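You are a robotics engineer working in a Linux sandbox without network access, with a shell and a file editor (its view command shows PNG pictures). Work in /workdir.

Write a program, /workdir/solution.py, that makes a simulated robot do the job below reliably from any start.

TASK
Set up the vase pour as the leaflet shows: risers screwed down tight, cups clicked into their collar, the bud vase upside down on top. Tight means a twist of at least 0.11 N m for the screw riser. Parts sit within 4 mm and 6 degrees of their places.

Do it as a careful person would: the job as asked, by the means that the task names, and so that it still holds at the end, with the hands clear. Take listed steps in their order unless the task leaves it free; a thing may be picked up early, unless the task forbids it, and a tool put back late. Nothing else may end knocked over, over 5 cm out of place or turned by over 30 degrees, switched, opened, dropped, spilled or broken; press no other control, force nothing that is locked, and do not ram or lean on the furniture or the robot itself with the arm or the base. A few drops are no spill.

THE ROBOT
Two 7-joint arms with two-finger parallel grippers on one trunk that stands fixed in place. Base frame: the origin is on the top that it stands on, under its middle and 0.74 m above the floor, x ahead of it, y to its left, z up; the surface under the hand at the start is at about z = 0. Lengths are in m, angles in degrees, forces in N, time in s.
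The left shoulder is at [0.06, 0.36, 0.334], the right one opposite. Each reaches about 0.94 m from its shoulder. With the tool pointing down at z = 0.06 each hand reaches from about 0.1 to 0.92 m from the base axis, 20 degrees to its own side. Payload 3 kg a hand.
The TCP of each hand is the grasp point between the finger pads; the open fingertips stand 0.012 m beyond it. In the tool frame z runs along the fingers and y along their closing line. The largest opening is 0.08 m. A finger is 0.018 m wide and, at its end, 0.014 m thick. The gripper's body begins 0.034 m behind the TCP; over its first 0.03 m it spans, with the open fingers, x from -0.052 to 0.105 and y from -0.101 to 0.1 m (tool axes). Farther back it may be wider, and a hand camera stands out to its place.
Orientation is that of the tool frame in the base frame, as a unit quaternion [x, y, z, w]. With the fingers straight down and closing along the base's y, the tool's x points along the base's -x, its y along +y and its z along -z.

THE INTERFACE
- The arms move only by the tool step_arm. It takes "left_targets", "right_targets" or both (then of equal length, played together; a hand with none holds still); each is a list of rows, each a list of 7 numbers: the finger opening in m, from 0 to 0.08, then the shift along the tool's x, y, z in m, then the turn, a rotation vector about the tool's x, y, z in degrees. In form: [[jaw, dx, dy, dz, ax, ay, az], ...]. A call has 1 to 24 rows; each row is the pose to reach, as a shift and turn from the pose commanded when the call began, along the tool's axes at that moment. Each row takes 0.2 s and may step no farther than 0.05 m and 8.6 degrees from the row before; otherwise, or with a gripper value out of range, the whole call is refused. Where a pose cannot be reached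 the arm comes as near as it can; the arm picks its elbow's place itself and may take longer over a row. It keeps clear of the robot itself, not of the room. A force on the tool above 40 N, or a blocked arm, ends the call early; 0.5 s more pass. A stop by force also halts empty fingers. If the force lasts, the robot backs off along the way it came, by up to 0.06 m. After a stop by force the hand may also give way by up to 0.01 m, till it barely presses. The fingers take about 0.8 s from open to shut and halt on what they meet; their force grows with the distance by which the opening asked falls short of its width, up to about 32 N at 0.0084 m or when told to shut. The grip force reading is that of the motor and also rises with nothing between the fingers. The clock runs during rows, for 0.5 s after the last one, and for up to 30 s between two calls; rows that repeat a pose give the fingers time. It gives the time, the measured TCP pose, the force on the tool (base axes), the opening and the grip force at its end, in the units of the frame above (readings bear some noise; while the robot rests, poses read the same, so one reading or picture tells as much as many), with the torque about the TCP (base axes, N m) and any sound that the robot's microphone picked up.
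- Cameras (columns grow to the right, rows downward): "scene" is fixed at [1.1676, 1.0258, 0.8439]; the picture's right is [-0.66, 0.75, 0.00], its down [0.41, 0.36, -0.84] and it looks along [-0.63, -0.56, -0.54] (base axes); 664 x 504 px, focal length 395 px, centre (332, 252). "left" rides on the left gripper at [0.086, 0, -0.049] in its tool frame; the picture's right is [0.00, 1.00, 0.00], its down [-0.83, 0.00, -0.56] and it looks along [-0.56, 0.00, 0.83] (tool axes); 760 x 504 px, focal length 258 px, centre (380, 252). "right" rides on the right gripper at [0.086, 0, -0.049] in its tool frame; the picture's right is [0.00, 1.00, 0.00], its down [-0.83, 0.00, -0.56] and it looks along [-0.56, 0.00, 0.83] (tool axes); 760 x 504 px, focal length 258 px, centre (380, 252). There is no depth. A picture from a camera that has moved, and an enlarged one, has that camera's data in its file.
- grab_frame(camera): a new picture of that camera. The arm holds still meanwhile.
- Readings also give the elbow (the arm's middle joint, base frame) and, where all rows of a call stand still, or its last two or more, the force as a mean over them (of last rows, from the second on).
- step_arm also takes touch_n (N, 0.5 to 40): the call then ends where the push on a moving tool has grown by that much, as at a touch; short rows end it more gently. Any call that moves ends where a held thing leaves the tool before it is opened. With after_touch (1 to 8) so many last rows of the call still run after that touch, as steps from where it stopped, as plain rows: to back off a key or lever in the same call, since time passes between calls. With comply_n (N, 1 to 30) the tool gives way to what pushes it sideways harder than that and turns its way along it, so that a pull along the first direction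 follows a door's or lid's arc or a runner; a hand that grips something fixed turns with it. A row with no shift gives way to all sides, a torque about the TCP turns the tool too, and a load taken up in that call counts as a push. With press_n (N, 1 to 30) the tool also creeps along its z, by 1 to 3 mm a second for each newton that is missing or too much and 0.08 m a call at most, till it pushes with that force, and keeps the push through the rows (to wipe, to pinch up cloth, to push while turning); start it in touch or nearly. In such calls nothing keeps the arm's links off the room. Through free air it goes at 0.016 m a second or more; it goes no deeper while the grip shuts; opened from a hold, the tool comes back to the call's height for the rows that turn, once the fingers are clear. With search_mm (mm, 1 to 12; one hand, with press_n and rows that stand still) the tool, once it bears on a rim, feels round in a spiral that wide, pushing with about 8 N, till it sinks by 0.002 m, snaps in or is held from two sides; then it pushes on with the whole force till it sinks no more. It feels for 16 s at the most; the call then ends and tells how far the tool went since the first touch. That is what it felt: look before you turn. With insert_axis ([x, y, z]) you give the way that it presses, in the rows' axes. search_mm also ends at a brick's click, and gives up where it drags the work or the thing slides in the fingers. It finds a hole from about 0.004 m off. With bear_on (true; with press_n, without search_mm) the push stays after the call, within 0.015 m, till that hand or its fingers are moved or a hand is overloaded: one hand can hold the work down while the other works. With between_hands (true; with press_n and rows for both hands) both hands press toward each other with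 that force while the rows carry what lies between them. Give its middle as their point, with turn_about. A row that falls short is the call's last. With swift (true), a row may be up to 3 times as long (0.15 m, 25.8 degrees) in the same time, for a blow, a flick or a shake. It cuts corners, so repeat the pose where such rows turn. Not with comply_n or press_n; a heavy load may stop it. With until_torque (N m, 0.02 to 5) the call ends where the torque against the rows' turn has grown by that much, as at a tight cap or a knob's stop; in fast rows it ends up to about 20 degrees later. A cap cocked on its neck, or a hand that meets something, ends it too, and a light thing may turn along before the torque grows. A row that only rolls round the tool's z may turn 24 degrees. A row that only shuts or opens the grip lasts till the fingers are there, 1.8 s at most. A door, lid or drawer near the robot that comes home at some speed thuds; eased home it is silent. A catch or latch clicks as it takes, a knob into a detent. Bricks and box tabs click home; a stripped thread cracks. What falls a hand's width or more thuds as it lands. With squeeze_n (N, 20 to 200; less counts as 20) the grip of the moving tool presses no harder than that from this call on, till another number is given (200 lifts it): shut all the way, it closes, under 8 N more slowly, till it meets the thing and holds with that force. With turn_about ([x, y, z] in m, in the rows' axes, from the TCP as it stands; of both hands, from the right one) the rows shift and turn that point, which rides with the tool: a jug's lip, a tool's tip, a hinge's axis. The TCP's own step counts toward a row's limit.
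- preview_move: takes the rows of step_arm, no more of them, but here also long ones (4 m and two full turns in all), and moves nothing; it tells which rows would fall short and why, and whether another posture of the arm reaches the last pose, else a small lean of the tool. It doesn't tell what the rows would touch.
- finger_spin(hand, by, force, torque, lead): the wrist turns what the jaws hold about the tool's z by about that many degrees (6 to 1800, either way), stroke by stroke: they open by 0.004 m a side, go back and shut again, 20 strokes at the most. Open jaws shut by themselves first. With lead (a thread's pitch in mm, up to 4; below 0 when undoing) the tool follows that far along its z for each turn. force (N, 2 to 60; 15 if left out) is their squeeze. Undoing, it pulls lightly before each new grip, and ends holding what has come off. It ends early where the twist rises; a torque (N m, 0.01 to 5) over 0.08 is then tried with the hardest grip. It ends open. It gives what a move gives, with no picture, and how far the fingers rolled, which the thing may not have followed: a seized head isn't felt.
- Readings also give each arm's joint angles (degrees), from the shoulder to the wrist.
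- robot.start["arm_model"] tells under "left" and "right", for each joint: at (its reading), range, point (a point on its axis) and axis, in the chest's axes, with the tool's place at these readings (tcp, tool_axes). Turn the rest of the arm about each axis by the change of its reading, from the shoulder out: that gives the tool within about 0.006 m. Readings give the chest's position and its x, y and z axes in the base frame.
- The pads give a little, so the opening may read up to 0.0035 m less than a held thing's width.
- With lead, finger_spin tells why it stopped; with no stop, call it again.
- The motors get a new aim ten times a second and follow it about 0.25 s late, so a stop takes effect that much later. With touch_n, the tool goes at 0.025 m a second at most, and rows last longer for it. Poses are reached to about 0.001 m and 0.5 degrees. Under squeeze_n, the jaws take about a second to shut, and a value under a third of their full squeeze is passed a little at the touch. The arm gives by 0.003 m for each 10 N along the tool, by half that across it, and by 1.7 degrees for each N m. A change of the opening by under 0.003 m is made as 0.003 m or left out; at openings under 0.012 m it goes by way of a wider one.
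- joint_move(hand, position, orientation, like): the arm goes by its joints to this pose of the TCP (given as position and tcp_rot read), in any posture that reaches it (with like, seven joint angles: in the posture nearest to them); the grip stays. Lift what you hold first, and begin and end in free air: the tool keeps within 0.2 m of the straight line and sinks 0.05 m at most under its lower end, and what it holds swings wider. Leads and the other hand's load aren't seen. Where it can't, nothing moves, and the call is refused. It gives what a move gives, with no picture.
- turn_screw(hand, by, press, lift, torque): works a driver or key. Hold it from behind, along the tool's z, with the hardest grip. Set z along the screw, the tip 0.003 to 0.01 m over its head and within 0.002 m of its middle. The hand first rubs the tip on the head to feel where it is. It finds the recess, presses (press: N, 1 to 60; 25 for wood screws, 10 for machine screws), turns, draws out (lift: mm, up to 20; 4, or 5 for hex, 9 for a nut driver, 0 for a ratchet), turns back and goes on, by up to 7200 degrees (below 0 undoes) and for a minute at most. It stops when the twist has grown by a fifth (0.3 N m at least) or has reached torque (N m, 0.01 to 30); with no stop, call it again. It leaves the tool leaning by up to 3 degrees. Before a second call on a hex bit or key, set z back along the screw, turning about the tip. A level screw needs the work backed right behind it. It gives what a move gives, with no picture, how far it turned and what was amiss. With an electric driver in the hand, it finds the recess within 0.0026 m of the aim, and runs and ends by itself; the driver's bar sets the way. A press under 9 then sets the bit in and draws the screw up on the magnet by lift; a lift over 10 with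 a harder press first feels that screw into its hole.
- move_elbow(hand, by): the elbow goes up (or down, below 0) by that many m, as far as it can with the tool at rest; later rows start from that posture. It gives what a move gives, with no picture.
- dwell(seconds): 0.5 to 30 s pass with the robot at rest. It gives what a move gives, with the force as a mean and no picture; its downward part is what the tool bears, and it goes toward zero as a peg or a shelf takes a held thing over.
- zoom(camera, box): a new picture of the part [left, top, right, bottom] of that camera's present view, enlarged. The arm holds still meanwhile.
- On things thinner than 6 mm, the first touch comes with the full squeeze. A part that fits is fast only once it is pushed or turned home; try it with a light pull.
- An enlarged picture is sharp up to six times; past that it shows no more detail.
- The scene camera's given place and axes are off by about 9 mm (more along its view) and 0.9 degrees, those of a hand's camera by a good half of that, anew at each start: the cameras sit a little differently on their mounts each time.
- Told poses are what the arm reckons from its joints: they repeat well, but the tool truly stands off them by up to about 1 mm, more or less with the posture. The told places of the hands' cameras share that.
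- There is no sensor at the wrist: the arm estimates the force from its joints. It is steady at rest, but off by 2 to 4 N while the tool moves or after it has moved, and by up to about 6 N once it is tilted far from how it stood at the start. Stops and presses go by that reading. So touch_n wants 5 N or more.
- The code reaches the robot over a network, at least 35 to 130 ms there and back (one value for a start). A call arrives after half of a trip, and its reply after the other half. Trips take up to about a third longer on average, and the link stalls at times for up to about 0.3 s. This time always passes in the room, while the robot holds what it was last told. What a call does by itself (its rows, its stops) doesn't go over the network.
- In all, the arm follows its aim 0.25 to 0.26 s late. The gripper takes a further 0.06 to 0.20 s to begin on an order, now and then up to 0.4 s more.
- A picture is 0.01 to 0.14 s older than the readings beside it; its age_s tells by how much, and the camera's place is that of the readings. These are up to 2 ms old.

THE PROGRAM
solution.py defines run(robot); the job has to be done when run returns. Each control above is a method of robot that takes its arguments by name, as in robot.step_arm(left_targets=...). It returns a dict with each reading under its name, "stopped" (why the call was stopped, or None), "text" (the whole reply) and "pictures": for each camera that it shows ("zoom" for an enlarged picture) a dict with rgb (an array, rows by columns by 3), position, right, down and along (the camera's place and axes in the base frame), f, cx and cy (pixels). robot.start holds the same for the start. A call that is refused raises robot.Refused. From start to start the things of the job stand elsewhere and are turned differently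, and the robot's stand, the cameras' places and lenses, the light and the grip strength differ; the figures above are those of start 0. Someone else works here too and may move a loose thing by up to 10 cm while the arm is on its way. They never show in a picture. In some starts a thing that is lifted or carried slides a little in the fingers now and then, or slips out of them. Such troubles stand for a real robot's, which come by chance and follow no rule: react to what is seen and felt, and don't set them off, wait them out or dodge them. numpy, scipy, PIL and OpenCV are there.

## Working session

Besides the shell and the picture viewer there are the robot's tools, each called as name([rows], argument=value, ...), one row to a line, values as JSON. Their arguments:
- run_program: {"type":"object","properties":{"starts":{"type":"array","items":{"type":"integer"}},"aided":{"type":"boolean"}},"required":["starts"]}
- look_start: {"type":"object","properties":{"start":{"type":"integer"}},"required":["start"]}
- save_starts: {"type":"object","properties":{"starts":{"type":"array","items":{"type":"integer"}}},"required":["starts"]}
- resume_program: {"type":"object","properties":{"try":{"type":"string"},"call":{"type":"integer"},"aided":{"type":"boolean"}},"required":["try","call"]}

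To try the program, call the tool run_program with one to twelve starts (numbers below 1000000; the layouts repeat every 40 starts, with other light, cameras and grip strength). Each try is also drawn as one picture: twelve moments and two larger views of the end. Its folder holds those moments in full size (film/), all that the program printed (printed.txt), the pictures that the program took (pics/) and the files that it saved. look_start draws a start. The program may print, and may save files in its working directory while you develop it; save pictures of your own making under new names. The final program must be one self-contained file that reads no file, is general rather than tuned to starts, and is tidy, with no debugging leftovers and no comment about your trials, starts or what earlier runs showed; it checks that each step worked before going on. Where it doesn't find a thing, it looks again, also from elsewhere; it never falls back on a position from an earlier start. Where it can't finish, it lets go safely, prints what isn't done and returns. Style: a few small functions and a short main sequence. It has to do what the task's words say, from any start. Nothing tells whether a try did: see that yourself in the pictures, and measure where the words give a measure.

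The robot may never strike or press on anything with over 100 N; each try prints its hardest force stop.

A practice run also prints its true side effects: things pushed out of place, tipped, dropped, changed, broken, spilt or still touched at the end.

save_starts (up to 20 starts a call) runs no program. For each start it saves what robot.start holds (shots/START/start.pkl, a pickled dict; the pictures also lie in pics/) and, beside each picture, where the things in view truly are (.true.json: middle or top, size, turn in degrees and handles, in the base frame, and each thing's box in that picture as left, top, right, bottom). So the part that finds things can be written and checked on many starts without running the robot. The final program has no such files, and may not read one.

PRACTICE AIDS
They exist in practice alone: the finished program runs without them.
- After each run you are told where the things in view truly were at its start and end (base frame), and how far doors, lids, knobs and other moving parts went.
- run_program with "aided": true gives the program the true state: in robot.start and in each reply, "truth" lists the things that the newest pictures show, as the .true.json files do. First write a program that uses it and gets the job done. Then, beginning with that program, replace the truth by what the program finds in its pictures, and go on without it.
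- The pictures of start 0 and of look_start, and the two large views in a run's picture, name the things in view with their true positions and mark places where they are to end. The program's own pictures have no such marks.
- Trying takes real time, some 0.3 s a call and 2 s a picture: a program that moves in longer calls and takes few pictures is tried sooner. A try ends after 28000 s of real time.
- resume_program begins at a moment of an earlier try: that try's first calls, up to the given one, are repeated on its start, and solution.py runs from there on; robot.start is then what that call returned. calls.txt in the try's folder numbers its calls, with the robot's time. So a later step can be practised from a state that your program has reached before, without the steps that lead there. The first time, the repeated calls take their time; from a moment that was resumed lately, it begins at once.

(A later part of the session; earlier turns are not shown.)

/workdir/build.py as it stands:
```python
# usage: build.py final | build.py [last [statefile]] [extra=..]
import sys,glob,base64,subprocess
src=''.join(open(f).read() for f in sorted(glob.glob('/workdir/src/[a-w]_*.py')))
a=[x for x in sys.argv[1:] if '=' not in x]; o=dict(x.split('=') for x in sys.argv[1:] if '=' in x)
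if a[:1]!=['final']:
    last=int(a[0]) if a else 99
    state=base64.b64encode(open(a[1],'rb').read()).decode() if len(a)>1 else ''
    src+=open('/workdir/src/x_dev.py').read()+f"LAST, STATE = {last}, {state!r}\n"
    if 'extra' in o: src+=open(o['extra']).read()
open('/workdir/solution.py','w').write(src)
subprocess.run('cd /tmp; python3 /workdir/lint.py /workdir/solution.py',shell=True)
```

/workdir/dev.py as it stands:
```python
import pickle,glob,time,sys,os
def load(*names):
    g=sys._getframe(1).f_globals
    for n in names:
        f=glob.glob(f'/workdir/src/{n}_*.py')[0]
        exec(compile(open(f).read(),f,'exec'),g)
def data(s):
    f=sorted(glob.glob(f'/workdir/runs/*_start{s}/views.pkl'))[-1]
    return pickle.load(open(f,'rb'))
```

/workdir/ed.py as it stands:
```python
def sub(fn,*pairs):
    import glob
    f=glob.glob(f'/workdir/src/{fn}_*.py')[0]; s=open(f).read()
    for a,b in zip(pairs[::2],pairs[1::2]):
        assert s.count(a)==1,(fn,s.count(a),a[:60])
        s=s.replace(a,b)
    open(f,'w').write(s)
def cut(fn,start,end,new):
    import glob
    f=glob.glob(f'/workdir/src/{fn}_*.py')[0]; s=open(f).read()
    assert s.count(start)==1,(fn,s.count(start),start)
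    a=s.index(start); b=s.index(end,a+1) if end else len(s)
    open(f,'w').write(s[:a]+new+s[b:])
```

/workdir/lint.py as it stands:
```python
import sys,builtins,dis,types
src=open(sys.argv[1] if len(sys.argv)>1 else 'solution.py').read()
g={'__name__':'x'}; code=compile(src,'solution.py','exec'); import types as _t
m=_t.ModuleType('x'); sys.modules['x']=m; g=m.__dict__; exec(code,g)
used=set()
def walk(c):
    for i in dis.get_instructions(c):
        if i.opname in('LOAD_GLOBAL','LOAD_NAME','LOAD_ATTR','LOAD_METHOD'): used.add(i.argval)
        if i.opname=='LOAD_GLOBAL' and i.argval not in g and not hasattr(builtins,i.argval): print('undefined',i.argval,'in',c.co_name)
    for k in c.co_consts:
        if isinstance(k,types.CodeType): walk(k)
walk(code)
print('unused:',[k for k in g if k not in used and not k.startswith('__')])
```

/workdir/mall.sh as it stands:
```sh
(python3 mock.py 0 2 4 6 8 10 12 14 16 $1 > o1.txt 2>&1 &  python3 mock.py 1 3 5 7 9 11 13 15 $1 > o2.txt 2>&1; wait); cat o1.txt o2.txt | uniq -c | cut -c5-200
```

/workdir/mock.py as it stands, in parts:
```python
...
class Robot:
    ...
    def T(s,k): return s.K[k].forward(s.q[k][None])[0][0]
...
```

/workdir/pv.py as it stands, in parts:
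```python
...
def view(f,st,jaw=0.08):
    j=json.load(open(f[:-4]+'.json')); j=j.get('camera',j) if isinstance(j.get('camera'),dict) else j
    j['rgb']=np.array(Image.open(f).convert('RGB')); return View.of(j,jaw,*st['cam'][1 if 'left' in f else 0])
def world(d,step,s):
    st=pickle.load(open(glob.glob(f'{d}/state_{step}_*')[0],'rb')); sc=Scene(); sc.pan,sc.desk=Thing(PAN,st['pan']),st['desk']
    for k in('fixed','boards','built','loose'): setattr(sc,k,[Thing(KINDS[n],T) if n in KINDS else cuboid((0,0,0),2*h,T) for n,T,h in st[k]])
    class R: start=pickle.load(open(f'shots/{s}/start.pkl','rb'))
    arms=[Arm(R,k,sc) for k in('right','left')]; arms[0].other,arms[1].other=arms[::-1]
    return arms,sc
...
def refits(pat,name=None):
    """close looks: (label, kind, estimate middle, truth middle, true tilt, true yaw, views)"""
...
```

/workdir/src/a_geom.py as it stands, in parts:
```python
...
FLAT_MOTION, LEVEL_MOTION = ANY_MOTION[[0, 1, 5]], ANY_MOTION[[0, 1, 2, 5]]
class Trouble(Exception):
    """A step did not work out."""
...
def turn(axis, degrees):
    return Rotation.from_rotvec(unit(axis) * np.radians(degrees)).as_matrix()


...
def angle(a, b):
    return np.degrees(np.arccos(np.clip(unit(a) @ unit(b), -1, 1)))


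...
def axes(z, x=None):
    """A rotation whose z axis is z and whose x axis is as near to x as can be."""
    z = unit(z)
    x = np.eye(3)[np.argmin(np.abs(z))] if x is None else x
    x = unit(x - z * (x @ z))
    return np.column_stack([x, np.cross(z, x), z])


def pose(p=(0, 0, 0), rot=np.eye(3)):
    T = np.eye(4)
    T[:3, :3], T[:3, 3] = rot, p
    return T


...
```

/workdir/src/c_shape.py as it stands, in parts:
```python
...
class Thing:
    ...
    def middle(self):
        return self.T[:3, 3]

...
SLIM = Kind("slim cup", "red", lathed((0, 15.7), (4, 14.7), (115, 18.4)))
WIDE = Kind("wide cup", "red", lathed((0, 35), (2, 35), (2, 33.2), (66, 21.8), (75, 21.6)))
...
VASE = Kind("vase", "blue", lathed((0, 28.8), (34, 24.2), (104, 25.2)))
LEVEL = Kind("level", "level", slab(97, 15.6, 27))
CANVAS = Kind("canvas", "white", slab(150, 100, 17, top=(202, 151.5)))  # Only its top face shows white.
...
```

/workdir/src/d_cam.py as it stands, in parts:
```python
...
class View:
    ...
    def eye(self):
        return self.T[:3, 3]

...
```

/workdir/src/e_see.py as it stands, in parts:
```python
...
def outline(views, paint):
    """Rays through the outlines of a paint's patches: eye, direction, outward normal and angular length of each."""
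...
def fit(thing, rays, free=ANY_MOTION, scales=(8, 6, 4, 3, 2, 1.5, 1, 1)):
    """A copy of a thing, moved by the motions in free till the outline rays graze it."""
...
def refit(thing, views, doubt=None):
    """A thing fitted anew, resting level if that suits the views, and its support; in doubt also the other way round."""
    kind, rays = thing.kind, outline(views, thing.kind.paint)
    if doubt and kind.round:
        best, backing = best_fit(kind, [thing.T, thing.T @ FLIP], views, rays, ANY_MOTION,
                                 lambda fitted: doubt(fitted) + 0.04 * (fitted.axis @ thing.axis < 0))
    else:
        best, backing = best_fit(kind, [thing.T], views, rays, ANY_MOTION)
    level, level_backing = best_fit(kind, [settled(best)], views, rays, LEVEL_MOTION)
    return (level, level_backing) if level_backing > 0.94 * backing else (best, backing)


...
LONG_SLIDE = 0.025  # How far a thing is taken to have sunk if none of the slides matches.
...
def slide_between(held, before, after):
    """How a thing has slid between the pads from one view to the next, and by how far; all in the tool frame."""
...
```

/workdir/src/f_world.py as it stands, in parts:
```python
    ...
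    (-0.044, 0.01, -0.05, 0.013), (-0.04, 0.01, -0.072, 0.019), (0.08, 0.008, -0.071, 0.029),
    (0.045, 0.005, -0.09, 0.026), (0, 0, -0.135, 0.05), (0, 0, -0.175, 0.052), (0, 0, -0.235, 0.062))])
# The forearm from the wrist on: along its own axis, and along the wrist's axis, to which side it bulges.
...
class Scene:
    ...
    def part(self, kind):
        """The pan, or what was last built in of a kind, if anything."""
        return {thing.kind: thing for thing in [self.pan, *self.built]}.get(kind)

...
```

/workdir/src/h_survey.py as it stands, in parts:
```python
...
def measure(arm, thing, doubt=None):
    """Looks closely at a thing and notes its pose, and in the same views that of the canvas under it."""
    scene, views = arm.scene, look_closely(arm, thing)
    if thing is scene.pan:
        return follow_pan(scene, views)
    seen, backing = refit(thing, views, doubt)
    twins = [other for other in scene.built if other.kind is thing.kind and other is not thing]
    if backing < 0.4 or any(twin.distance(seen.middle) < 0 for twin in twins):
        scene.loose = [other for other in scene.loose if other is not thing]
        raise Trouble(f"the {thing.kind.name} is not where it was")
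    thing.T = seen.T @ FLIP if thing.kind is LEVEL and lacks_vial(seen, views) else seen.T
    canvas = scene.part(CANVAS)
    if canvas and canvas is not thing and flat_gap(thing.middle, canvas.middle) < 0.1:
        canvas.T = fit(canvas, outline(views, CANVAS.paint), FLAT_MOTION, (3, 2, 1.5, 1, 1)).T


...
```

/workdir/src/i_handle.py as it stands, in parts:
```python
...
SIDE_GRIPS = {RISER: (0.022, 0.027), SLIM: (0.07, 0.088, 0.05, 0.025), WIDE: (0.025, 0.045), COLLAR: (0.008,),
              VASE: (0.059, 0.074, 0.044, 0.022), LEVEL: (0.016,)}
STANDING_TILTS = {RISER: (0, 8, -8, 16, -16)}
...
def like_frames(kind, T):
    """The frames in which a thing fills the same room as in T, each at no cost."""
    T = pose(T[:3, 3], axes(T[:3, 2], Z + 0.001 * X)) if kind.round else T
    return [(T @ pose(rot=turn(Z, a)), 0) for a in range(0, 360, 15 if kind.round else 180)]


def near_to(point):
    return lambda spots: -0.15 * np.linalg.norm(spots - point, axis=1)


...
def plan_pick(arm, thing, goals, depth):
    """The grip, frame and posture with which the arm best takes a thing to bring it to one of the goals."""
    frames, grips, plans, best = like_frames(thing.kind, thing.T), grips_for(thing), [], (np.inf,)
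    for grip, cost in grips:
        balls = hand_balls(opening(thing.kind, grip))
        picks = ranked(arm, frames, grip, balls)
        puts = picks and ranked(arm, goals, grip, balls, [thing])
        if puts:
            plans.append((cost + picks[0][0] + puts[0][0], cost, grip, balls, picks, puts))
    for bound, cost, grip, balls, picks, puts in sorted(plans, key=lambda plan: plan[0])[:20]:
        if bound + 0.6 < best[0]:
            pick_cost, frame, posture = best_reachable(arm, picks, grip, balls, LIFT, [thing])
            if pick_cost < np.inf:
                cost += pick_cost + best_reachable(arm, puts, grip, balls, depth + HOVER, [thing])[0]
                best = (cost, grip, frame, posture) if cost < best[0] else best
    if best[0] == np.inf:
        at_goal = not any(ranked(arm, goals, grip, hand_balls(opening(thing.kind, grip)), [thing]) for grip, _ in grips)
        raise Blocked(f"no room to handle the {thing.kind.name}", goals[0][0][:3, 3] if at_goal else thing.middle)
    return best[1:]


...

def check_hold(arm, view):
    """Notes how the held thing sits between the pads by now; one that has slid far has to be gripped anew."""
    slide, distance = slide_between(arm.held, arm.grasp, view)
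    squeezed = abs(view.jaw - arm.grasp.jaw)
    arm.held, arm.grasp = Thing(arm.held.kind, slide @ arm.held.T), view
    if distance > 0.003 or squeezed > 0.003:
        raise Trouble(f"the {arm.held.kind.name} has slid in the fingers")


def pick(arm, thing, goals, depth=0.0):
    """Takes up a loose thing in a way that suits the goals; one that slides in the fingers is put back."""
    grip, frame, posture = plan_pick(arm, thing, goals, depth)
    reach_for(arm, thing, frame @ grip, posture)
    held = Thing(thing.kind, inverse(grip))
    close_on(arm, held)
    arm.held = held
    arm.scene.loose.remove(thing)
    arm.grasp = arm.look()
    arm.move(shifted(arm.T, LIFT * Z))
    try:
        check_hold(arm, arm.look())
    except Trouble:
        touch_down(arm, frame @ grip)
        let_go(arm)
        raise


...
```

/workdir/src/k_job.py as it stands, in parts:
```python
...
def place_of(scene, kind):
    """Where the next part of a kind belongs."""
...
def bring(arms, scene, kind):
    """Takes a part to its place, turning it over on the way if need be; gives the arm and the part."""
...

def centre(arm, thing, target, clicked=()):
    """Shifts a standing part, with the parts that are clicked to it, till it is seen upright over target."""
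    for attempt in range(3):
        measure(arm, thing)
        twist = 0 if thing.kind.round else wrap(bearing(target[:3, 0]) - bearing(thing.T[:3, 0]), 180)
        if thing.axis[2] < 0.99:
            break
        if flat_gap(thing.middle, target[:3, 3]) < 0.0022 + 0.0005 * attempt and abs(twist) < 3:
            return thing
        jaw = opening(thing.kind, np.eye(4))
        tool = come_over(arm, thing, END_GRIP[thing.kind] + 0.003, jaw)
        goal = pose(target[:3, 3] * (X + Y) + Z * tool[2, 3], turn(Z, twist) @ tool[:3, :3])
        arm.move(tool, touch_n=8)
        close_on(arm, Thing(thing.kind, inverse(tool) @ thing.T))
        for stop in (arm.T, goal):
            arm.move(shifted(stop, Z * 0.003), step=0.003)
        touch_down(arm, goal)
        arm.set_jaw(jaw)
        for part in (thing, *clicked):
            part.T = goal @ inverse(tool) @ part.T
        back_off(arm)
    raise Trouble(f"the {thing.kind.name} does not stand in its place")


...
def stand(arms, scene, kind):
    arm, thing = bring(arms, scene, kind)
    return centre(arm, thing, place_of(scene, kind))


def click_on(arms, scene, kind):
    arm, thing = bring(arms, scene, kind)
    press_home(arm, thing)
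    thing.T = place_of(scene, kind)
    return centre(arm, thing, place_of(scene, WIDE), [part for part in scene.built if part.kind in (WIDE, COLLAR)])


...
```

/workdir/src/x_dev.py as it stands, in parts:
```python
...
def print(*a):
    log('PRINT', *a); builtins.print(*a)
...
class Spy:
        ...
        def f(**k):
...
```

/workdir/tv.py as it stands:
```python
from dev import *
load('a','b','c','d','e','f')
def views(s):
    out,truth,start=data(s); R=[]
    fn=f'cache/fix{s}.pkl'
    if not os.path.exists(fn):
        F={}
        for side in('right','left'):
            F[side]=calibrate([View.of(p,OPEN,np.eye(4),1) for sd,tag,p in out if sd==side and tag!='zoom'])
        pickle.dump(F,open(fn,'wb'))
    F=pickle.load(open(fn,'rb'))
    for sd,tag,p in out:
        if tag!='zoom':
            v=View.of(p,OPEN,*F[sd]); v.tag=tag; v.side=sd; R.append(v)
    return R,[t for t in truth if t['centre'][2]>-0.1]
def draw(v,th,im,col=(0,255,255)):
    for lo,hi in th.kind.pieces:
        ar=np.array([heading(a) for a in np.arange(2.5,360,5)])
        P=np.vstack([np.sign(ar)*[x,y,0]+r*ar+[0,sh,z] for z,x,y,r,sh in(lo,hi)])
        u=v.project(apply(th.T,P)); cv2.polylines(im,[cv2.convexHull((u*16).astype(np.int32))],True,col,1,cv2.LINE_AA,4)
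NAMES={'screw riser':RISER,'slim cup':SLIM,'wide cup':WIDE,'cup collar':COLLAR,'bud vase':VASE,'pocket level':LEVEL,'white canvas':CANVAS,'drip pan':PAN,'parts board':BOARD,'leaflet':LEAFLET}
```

View /workdir/m.png

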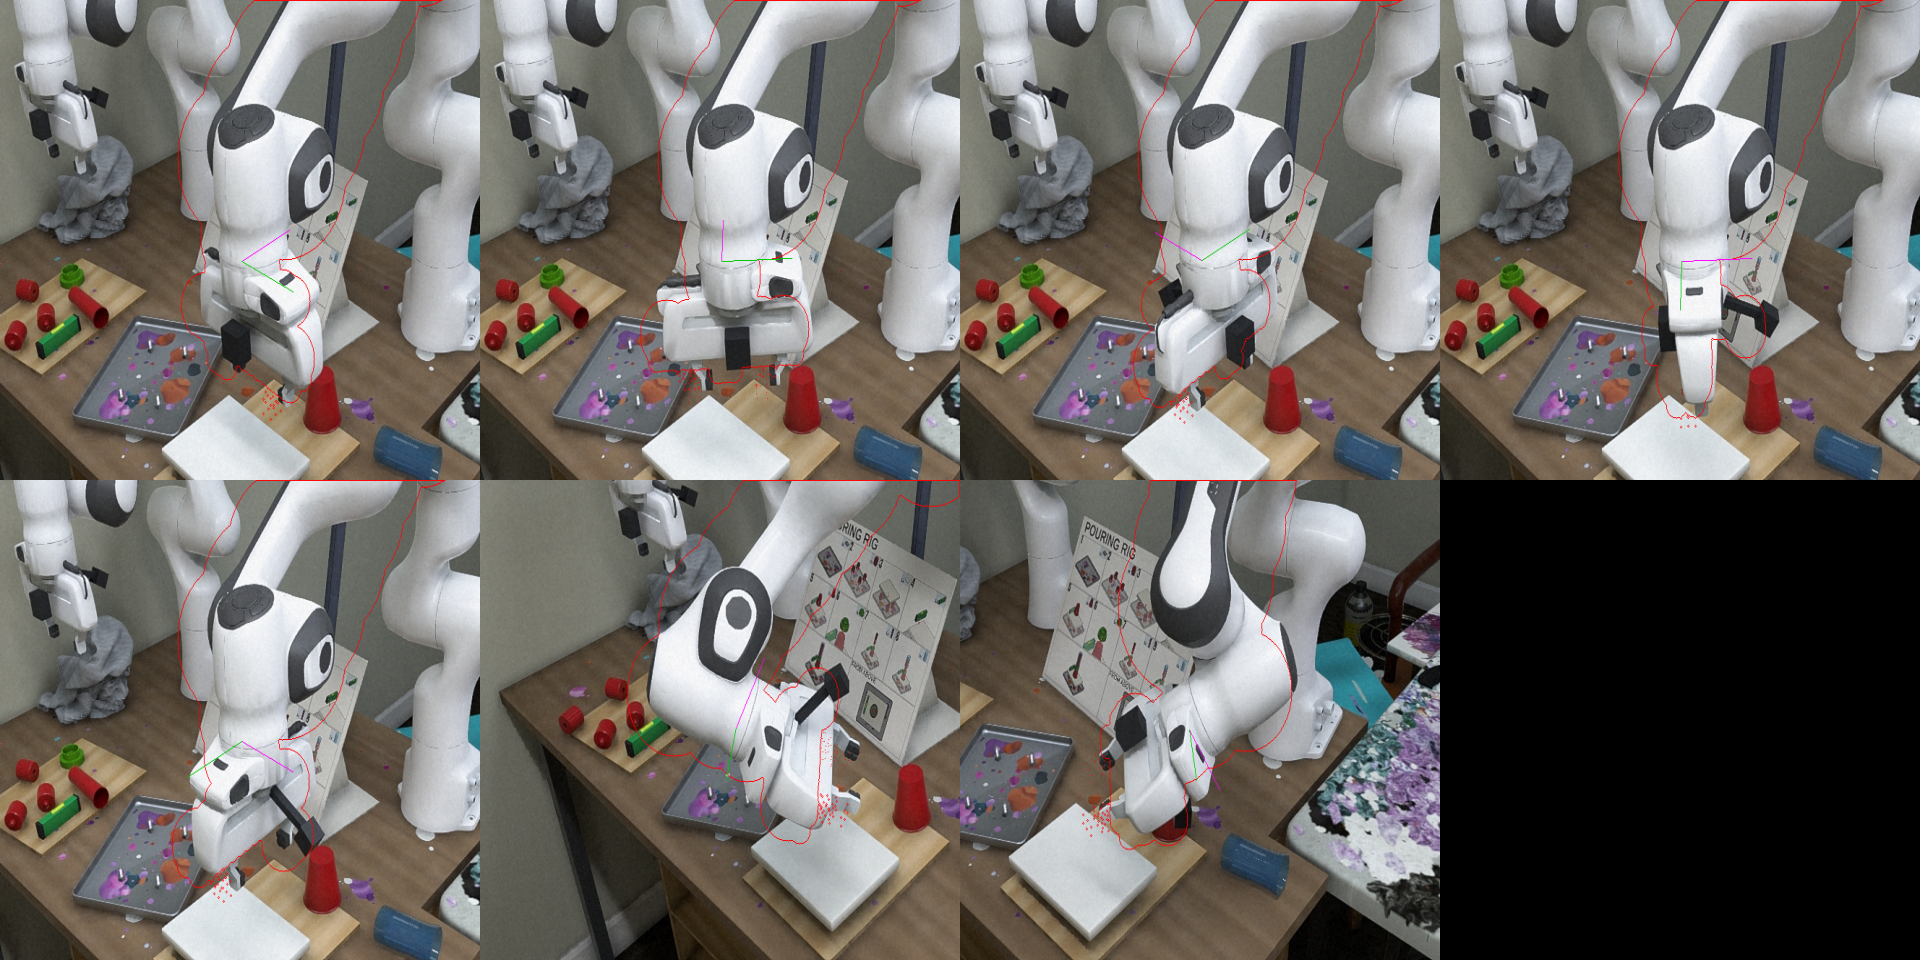

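```bash
cd /workdir && python3 - <<'E'
from ed import *
sub('f','''    (0.045, 0.005, -0.09, 0.026), (0, 0, -0.135, 0.05), (0, 0, -0.175, 0.052), (0, 0, -0.235, 0.062))])''',
'''    (0.045, 0.005, -0.09, 0.026), (0.012, 0.068, -0.137, 0.032), (-0.012, 0.068, -0.137, 0.032),
    (0, 0, -0.135, 0.05), (0, 0, -0.175, 0.052), (0, 0, -0.235, 0.062))])''')
sub('e','''if level_backing > 0.94 * backing else''','''if level_backing > (0.85 if kind.round else 0.94) * backing else''')
sub('i','LEVEL: (0.016,)}','LEVEL: (0.016, 0.024)}',
'''def near_to(point):''','''def pick_frames(thing):
    """The frames in which a thing may be gripped; the level also rolls into line with pads that come a little askew."""
    frames = like_frames(thing.kind, thing.T)
    return frames + [(T @ pose(rot=turn(X, roll)), 3) for T, _ in frames for roll in (-15, 15) if thing.kind is LEVEL]


def near_to(point):''',
'frames, grips, plans, best = like_frames(thing.kind, thing.T), grips_for','frames, grips, plans, best = pick_frames(thing), grips_for')
cut('i','def check_hold','def pick(','''def check_hold(arm, view):
    """Notes how the held thing sits between the pads by now; one that has slid far has to be gripped anew."""
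    if arm.grasp:
        slide, distance = slide_between(arm.held, arm.grasp, view)
        squeezed = abs(view.jaw - arm.grasp.jaw)
        arm.held, arm.grasp = Thing(arm.held.kind, slide @ arm.held.T), view if distance < LONG_SLIDE else None
        if distance > 0.003 or squeezed > 0.003:
            raise Trouble(f"the {arm.held.kind.name} has slid in the fingers")


''')
sub('k','''def centre(arm, thing, target, clicked=()):
    """Shifts a standing part, with the parts that are clicked to it, till it is seen upright over target."""
    for attempt in range(3):
        measure(arm, thing)
''','''def centre(arm, thing, clicked=()):
    """Shifts a standing part, with the parts that are clicked to it, till it is seen upright in its place on the canvas."""
    for allowed in (0.0014, 0.0018, 0.0022, 0.0028)[thing.kind in (SLIM, VASE):]:
        measure(arm, thing)
        target = place_of(arm.scene, WIDE if thing.kind.round else LEVEL)
''','< 0.0022 + 0.0005 * attempt and','< allowed and',
'''    arm, thing = bring(arms, scene, kind)
    return centre(arm, thing, place_of(scene, kind))''','''    return centre(*bring(arms, scene, kind))''',
'centre(arm, thing, place_of(scene, WIDE), [part','centre(arm, thing, [part')
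sub('h','''and in the same views that of the canvas under it."""''','''and in the same views those of the canvas and pan under it."""''',
'''        canvas.T = fit(canvas, outline(views, CANVAS.paint), FLAT_MOTION, (3, 2, 1.5, 1, 1)).T
''','''        for base in (canvas, scene.pan):
            base.T = fit(base, outline(views, base.kind.paint), FLAT_MOTION, (3, 2, 1.5, 1, 1)).T
''')
E
cat > t43.py <<'E'
from pv import *
for s,pt,ct in ((0,(523,1),(521.5,1)),(3,(560,58),(560,59)),(4,(547,65),(546,65))):
    arms,sc=world(f'runs/025_start{s}',6,s)
    for r in refits(f'025_start{s}'):
        if r['est'][2]>0.07 and r['kind'].round or r['kind'] is LEVEL and r['est'][2]>0.07:
            V=r['views']
            if np.linalg.norm(V[0].eye-r['est'])>0.3 or np.linalg.norm(V[1].eye-r['est'])>0.3: continue
            e=[fit(b,outline(V,b.kind.paint),FLAT_MOTION,(3,2,1.5,1,1)).middle[:2]*1000-t for b,t in ((sc.pan,pt),(sc.part(CANVAS),ct))]
            th,sup=refit(Thing(r['kind'],pose(r['est'],turn(Z,r['yaw']))),V); et=(th.middle-r['truth'])[:2]*1000
            print(r['label'],r['kind'].name[:5],'L' if V[0].fix is not None and V[0].eye[1]+V[1].eye[1]>2*r['est'][1] else 'R','pan',e[0].round(1),'canvas',e[1].round(1),'thing',et.round(1),'rel',(et-(e[0]+e[1])/2).round(1),'%.2f'%sup)
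E
python3 t43.py
```

```text
025_start0:378 level R pan [0.  0.6] canvas [-0.1  0.5] thing [-0.  -0.2] rel [ 0.  -0.8] 0.90
025_start0:411 wide  L pan [-0.9  0.1] canvas [-0.2  1. ] thing [0.2 1.2] rel [0.7 0.6] 0.91
025_start0:416 wide  R pan [0.2 0. ] canvas [-0.1  0.5] thing [0.5 0.7] rel [0.4 0.5] 0.91
025_start0:453 colla R pan [-0.2 -0. ] canvas [0.2 0.4] thing [0.6 0.6] rel [0.6 0.3] 0.91
025_start0:469 colla R pan [-0.2  0. ] canvas [0.2 0.5] thing [ 0.2 -0.1] rel [ 0.2 -0.4] 0.92
025_start0:473 colla R pan [-0.1 -0. ] canvas [0.3 0.5] thing [ 0.3 -0.1] rel [ 0.2 -0.3] 0.93
025_start0:510 colla R pan [-0.1  0.1] canvas [0.1 0.5] thing [ 0.2 -0.1] rel [ 0.2 -0.4] 0.92
025_start0:552 slim  R pan [-0.4 -0.2] canvas [0.3 0.4] thing [ 0.8 -0.1] rel [ 0.9 -0.2] 0.68
025_start0:562 colla L pan [-0.5  0.7] canvas [-0.2  1.5] thing [0.5 0.9] rel [ 0.8 -0.2] 0.66
025_start0:594 vase L pan [-0.6  0.7] canvas [-0.1  1.4] thing [-0.7  0.7] rel [-0.4 -0.4] 0.82
025_start3:508 level R pan [0.5 0.3] canvas [0.3 0.2] thing [0.2 0.5] rel [-0.2  0.3] 0.90
025_start3:540 wide  L pan [ 1.2 -0.5] canvas [1.5 0.4] thing [ 1.6 -0. ] rel [0.3 0. ] 0.75
025_start3:546 wide  R pan [0.  0.7] canvas [0.3 0.7] thing [0.6 1.4] rel [0.4 0.7] 0.85
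025_start3:585 colla R pan [0.1 0.4] canvas [0.6 0.6] thing [-0.1 -0.2] rel [-0.4 -0.7] 0.90
025_start3:589 colla R pan [0.2 0.4] canvas [0.6 0.8] thing [-0.1 -0. ] rel [-0.5 -0.6] 0.90
025_start3:632 slim  R pan [0.3 0.2] canvas [0.9 0.4] thing [1.6 0.1] rel [ 1.  -0.2] 0.60
025_start3:647 slim  R pan [-0.1  0.2] canvas [0.5 0.3] thing [1.  0.4] rel [0.8 0.1] 0.62
025_start3:656 colla L pan [ 1.2 -0.6] canvas [1.6 0.9] thing [ 1.6 -0.7] rel [ 0.2 -0.8] 0.67
025_start3:690 vase L pan [ 1.3 -0.5] canvas [1.4 0.8] thing [ 1.4 -1.1] rel [ 0.1 -1.3] 0.83
025_start4:414 level R pan [-0.4  0.6] canvas [-0.5 -0. ] thing [-0.6 -0.7] rel [-0.2 -1. ] 0.92
025_start4:446 wide  L pan [-0.9  0.3] canvas [-1.1  0.7] thing [-0.9 -0.3] rel [ 0.1 -0.8] 0.88
025_start4:452 wide  R pan [-0.4  0.2] canvas [-0.5 -0.1] thing [-0.3 -0.1] rel [ 0.2 -0.2] 0.91
025_start4:489 wide  R pan [0.1 0.1] canvas [-0.5 -0.3] thing [ 0.1 -0.2] rel [ 0.3 -0.1] 0.89
025_start4:527 colla R pan [-0.3  0.3] canvas [-0.5 -0.3] thing [ 0.6 -0.3] rel [ 1.  -0.3] 0.88
025_start4:531 colla R pan [-0.4  0.4] canvas [-0.5  0.3] thing [0.5 0. ] rel [ 0.9 -0.3] 0.91
025_start4:572 slim  R pan [-0.5  0.3] canvas [-0.2  0.2] thing [ 0.1 -0.1] rel [ 0.4 -0.4] 0.67
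025_start4:588 slim  R pan [-0.4  0.3] canvas [-0.1  0.1] thing [ 0.7 -0. ] rel [ 0.9 -0.2] 0.67
025_start4:596 colla L pan [-0.9  0.3] canvas [-0.9  1.3] thing [-0.6  0.3] rel [ 0.4 -0.5] 0.66
025_start4:630 vase L pan [-0.9  0.6] canvas [-0.8  1.3] thing [-1.2 -0.4] rel [-0.3 -1.4] 0.81
```

```bash
cd /workdir && cat > t44.py <<'E'
from pv import *
arms,sc=world('runs/025_start6',5,6); lv=[t for t in sc.loose if t.kind is LEVEL][0]; T0=lv.T.copy()
for dz,dy in ((0,0),(0,0.02),(-0.009,0.0),(-0.009,0.03)):
    lv.T=pose((T0[0,3],T0[1,3]+dy,0.0225+dz),axes(Z,T0[:3,0])); b=sc.boards
    if dz: sc.boards=[]
    try:
        t=time.time(); g,f,q=plan_pick(arms[0],lv,like_frames(LEVEL,place_of(sc,LEVEL)),0); T=f@g; print(dz,dy,'tcp',T[:3,3].round(3),'tilt %.0f roll %.0f'%(angle(T[:3,2],-Z),angle(f[:3,2],Z)),'t %.1f'%(time.time()-t))
    except Blocked as e: print(dz,dy,e)
    sc.boards=b
E
python3 t44.py; time bash mall.sh
```

```text
0 0 no room to handle the level
0 0.02 tcp [ 0.559 -0.201  0.036] tilt 0 roll 0 t 0.2
-0.009 0.0 no room to handle the level
-0.009 0.03 no room to handle the level
  1    carry 0.09 turn 119 [([0.53, 0.23], 25, 'out'), ([0.64, 0.38], 15, 'out')] t 5
  1 0 sim 1212 s, calls 290, pics 100, cpu 27 built 10
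  1    carry 0.09 turn 95 [([0.58, 0.27], 15, 'out'), ([0.69, 0.43], 15, 'out')] t 4
  1 2 sim 1232 s, calls 304, pics 108, cpu 25 built 10
  1 Setback: no room to handle the riser
  1 Setback: no room to carry the canvas
  1    carry 0.09 turn 1 [([0.59, 0.3], 25, 'in'), ([0.69, 0.47], 25, 'out')] t 3
  1 4 sim 1285 s, calls 334, pics 120, cpu 44 built 10
  1 Setback: no room to handle the riser
  1    carry 0.115 turn 74 [([0.61, 0.18], 5, 'out'), ([0.69, 0.35], 25, 'out')] t 6
  1 Setback: no room to handle the level
  1 6 sim 1237 s, calls 307, pics 114, cpu 33 built 10
  1    carry 0.115 turn 104 [([0.58, 0.25], 15, 'out'), ([0.72, 0.39], 25, 'out')] t 6
  1 8 sim 1225 s, calls 305, pics 108, cpu 25 built 10
  1    carry 0.115 turn 76 [([0.53, 0.23], 5, 'out'), ([0.64, 0.39], 25, 'out')] t 7
  1 10 sim 1211 s, calls 298, pics 100, cpu 26 built 10
  1 Setback: no room to carry the canvas
  1    carry 0.09 turn -6 [([0.54, 0.23], 15, 'out'), ([0.64, 0.4], 25, 'out')] t 5
  1 12 sim 1262 s, calls 321, pics 118, cpu 41 built 10
  1    carry 0.09 turn 90 [([0.58, 0.17], 15, 'out'), ([0.69, 0.33], 15, 'out')] t 3
  1 14 sim 1169 s, calls 275, pics 92, cpu 24 built 10
  3 Setback: no room to handle the riser
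  1    carry 0.09 turn 77 [([0.6, 0.15], 5, 'out'), ([0.7, 0.31], 15, 'out')] t 3
  1 16 sim 1387 s, calls 386, pics 154, cpu 33 built 10
  1    carry 0.115 turn 105 [([0.44, 0.27], 5, 'out'), ([0.55, 0.42], 15, 'out')] t 5
  1 1 sim 1173 s, calls 271, pics 92, cpu 22 built 10
  1 Setback: no room to handle the riser
  1 Setback: no room to carry the canvas
  1    carry 0.09 turn 1 [([0.57, 0.28], 15, 'out'), ([0.68, 0.43], 25, 'out')] t 6
  1 3 sim 1262 s, calls 323, pics 120, cpu 52 built 10
  1    carry 0.09 turn 74 [([0.53, 0.23], 15, 'out'), ([0.64, 0.39], 15, 'out')] t 4
  1 5 sim 1180 s, calls 278, pics 92, cpu 24 built 10
  1 Setback: no room to carry the canvas
  1    carry 0.09 turn 65 [([0.58, 0.27], 15, 'out'), ([0.69, 0.43], 15, 'out')] t 4
  1 7 sim 1251 s, calls 318, pics 118, cpu 41 built 10
  1 Setback: no room to handle the riser
  1 Setback: no room to carry the canvas
  1    carry 0.09 turn 83 [([0.58, 0.27], 15, 'out'), ([0.69, 0.44], 25, 'out')] t 4
  1 9 sim 1274 s, calls 335, pics 128, cpu 42 built 10
  1 Setback: no room to handle the riser
  1    carry 0.09 turn -0 [([0.5, 0.18], 5, 'in'), ([0.61, 0.34], 25, 'out')] t 2
  1 11 sim 1257 s, calls 319, pics 118, cpu 27 built 10
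  1 Setback: no room to carry the canvas
  1    carry 0.09 turn 102 [([0.53, 0.22], 15, 'out'), ([0.63, 0.38], 15, 'out')] t 5
  1 13 sim 1225 s, calls 300, pics 102, cpu 39 built 10
  3 Setback: no room to handle the riser
  1    carry 0.09 turn 2 [([0.59, 0.16], 15, 'out'), ([0.7, 0.32], 25, 'out')] t 4
  1 15 sim 1298 s, calls 345, pics 130, cpu 26 built 10
real	4m38.891s
user	9m9.873s
sys	0m1.045s
```

```bash
cd /workdir && sed -i 's/^for dz,dy in/sc.loose=[t for t in sc.loose if t.kind is not SLIM]\nfor dz,dy in/' t44.py && python3 t44.py; sed -n '1,12p' t32.py
```

```text
0 0 tcp [ 0.559 -0.221  0.036] tilt 0 roll 0 t 0.1
0 0.02 tcp [ 0.559 -0.201  0.036] tilt 0 roll 0 t 0.1
-0.009 0.0 tcp [ 0.558 -0.223  0.022] tilt 15 roll 15 t 0.1
-0.009 0.03 tcp [ 0.557 -0.195  0.027] tilt 15 roll 15 t 0.1
from mock import *
import sys
for s in map(int,sys.argv[1:]):
    sc=get_scene(s); _,_,start=data(s); R=Robot(start)
    for t in [*sc.loose,sc.pan,*sc.boards]: t.kind=KINDS[t.kind.name]
    sc.setbacks=0
    sc.loose=[t for t in sc.loose if t.kind is not RISER]
    for k in range(4): sc.built.append(Thing(RISER,shifted(place_of(sc,RISER),-Z*0.0075)))
    arms=[Arm(R,k,sc) for k in('right','left')]; arms[0].other,arms[1].other=arms[::-1]
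    c=[t for t in sc.loose if t.kind is CANVAS][0]; place=place_of(sc,CANVAS)
    print(s,'canvas',c.middle.round(3),'yaw %.0f'%bearing(c.T[:3,0]),'pan',sc.pan.middle.round(3),'yaw %.0f'%bearing(sc.pan.T[:3,0]),[(t.kind.name,t.middle.round(2)) for t in sc.loose+sc.fixed])
    for height in (0.09,0.115,0.145):
```

```bash
cd /workdir && (python3 mock.py 15 -v > o1.txt & python3 mock.py 16 -v > o2.txt; wait); for f in o1.txt o2.txt; do grep -v glide $f | awk '/carry/{exit} {print}' | cut -c1-130; echo; done
```

```text
   pick right riser [ 0.705 -0.423  0.027] tilt 87 tool tilt 19 cam z -0.33 pitch 67 t 0.9
Setback: no room to handle the riser
   pick right riser [ 0.609 -0.226  0.027] tilt 91 tool tilt 7 cam z 0.12 pitch 97 t 1.0
      put riser [ 0.69  -0.37   0.027] tilt 90
   pick right riser [ 0.69  -0.37   0.027] tilt 90 tool tilt 37 cam z -0.61 pitch 53 t 0.7
Setback: no room to handle the riser
   pick right riser [ 0.524 -0.438  0.027] tilt 90 tool tilt 38 cam z 0.61 pitch 127 t 0.5
      put riser [ 0.69  -0.385  0.027] tilt 90
   pick right riser [ 0.69  -0.385  0.027] tilt 90 tool tilt 15 cam z -0.26 pitch 75 t 1.3
      put riser [ 0.69  -0.355  0.035] tilt 0
   pick right riser [ 0.69  -0.355  0.032] tilt 0 tool tilt 0 cam z -0.00 pitch 0 t 0.5
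Setback: no room to handle the riser
   pick right riser [ 0.521 -0.242  0.027] tilt 91 tool tilt 22 cam z -0.37 pitch 112 t 0.4
      put riser [ 0.69  -0.37   0.027] tilt 90
   pick right riser [ 0.69  -0.37   0.027] tilt 90 tool tilt 37 cam z -0.61 pitch 53 t 0.5

   pick right riser [ 0.761 -0.373  0.018] tilt 92 tool tilt 17 cam z -0.29 pitch 75 t 0.6
      put riser [ 0.51  -0.37   0.035] tilt 0
   pick right riser [ 0.51  -0.37   0.032] tilt 0 tool tilt 0 cam z -0.00 pitch 0 t 0.5
Setback: no room to handle the riser
   pick right riser [ 0.527 -0.225  0.027] tilt 88 tool tilt 40 cam z 0.64 pitch 127 t 0.4
      put riser [ 0.645 -0.475  0.018] tilt 90
   pick right riser [ 0.645 -0.475  0.018] tilt 90 tool tilt 23 cam z -0.38 pitch 67 t 0.9
      put riser [ 0.585 -0.25   0.034] tilt 0
   pick right riser [ 0.585 -0.25   0.032] tilt 0 tool tilt 0 cam z 0.00 pitch 0 t 0.5
Setback: no room to handle the riser
   pick right riser [ 0.557 -0.318  0.028] tilt 88 tool tilt 17 cam z -0.29 pitch 105 t 0.3
      put riser [ 0.675 -0.4    0.027] tilt 90
   pick right riser [ 0.675 -0.4    0.027] tilt 90 tool tilt 23 cam z -0.38 pitch 67 t 0.9
      put riser [ 0.69  -0.4    0.035] tilt 0
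   pick right riser [ 0.69  -0.4    0.032] tilt 0 tool tilt 0 cam z -0.00 pitch 0 t 0.5
Setback: no room to handle the riser
   pick right riser [ 0.657 -0.336  0.027] tilt 90 tool tilt 22 cam z 0.38 pitch 112 t 0.5
      put riser [ 0.66  -0.475  0.018] tilt 90
   pick right riser [ 0.66  -0.475  0.018] tilt 90 tool tilt 22 cam z -0.38 pitch 67 t 0.9
      put riser [ 0.69  -0.4    0.034] tilt 0
   pick right riser [ 0.69  -0.4    0.032] tilt 0 tool tilt 0 cam z -0.00 pitch 0 t 0.5
```

```bash
cd /workdir && python3 build.py && rm -rf /tmp/src_v27 && cp -r src /tmp/src_v27
```

```text
unused: []
```

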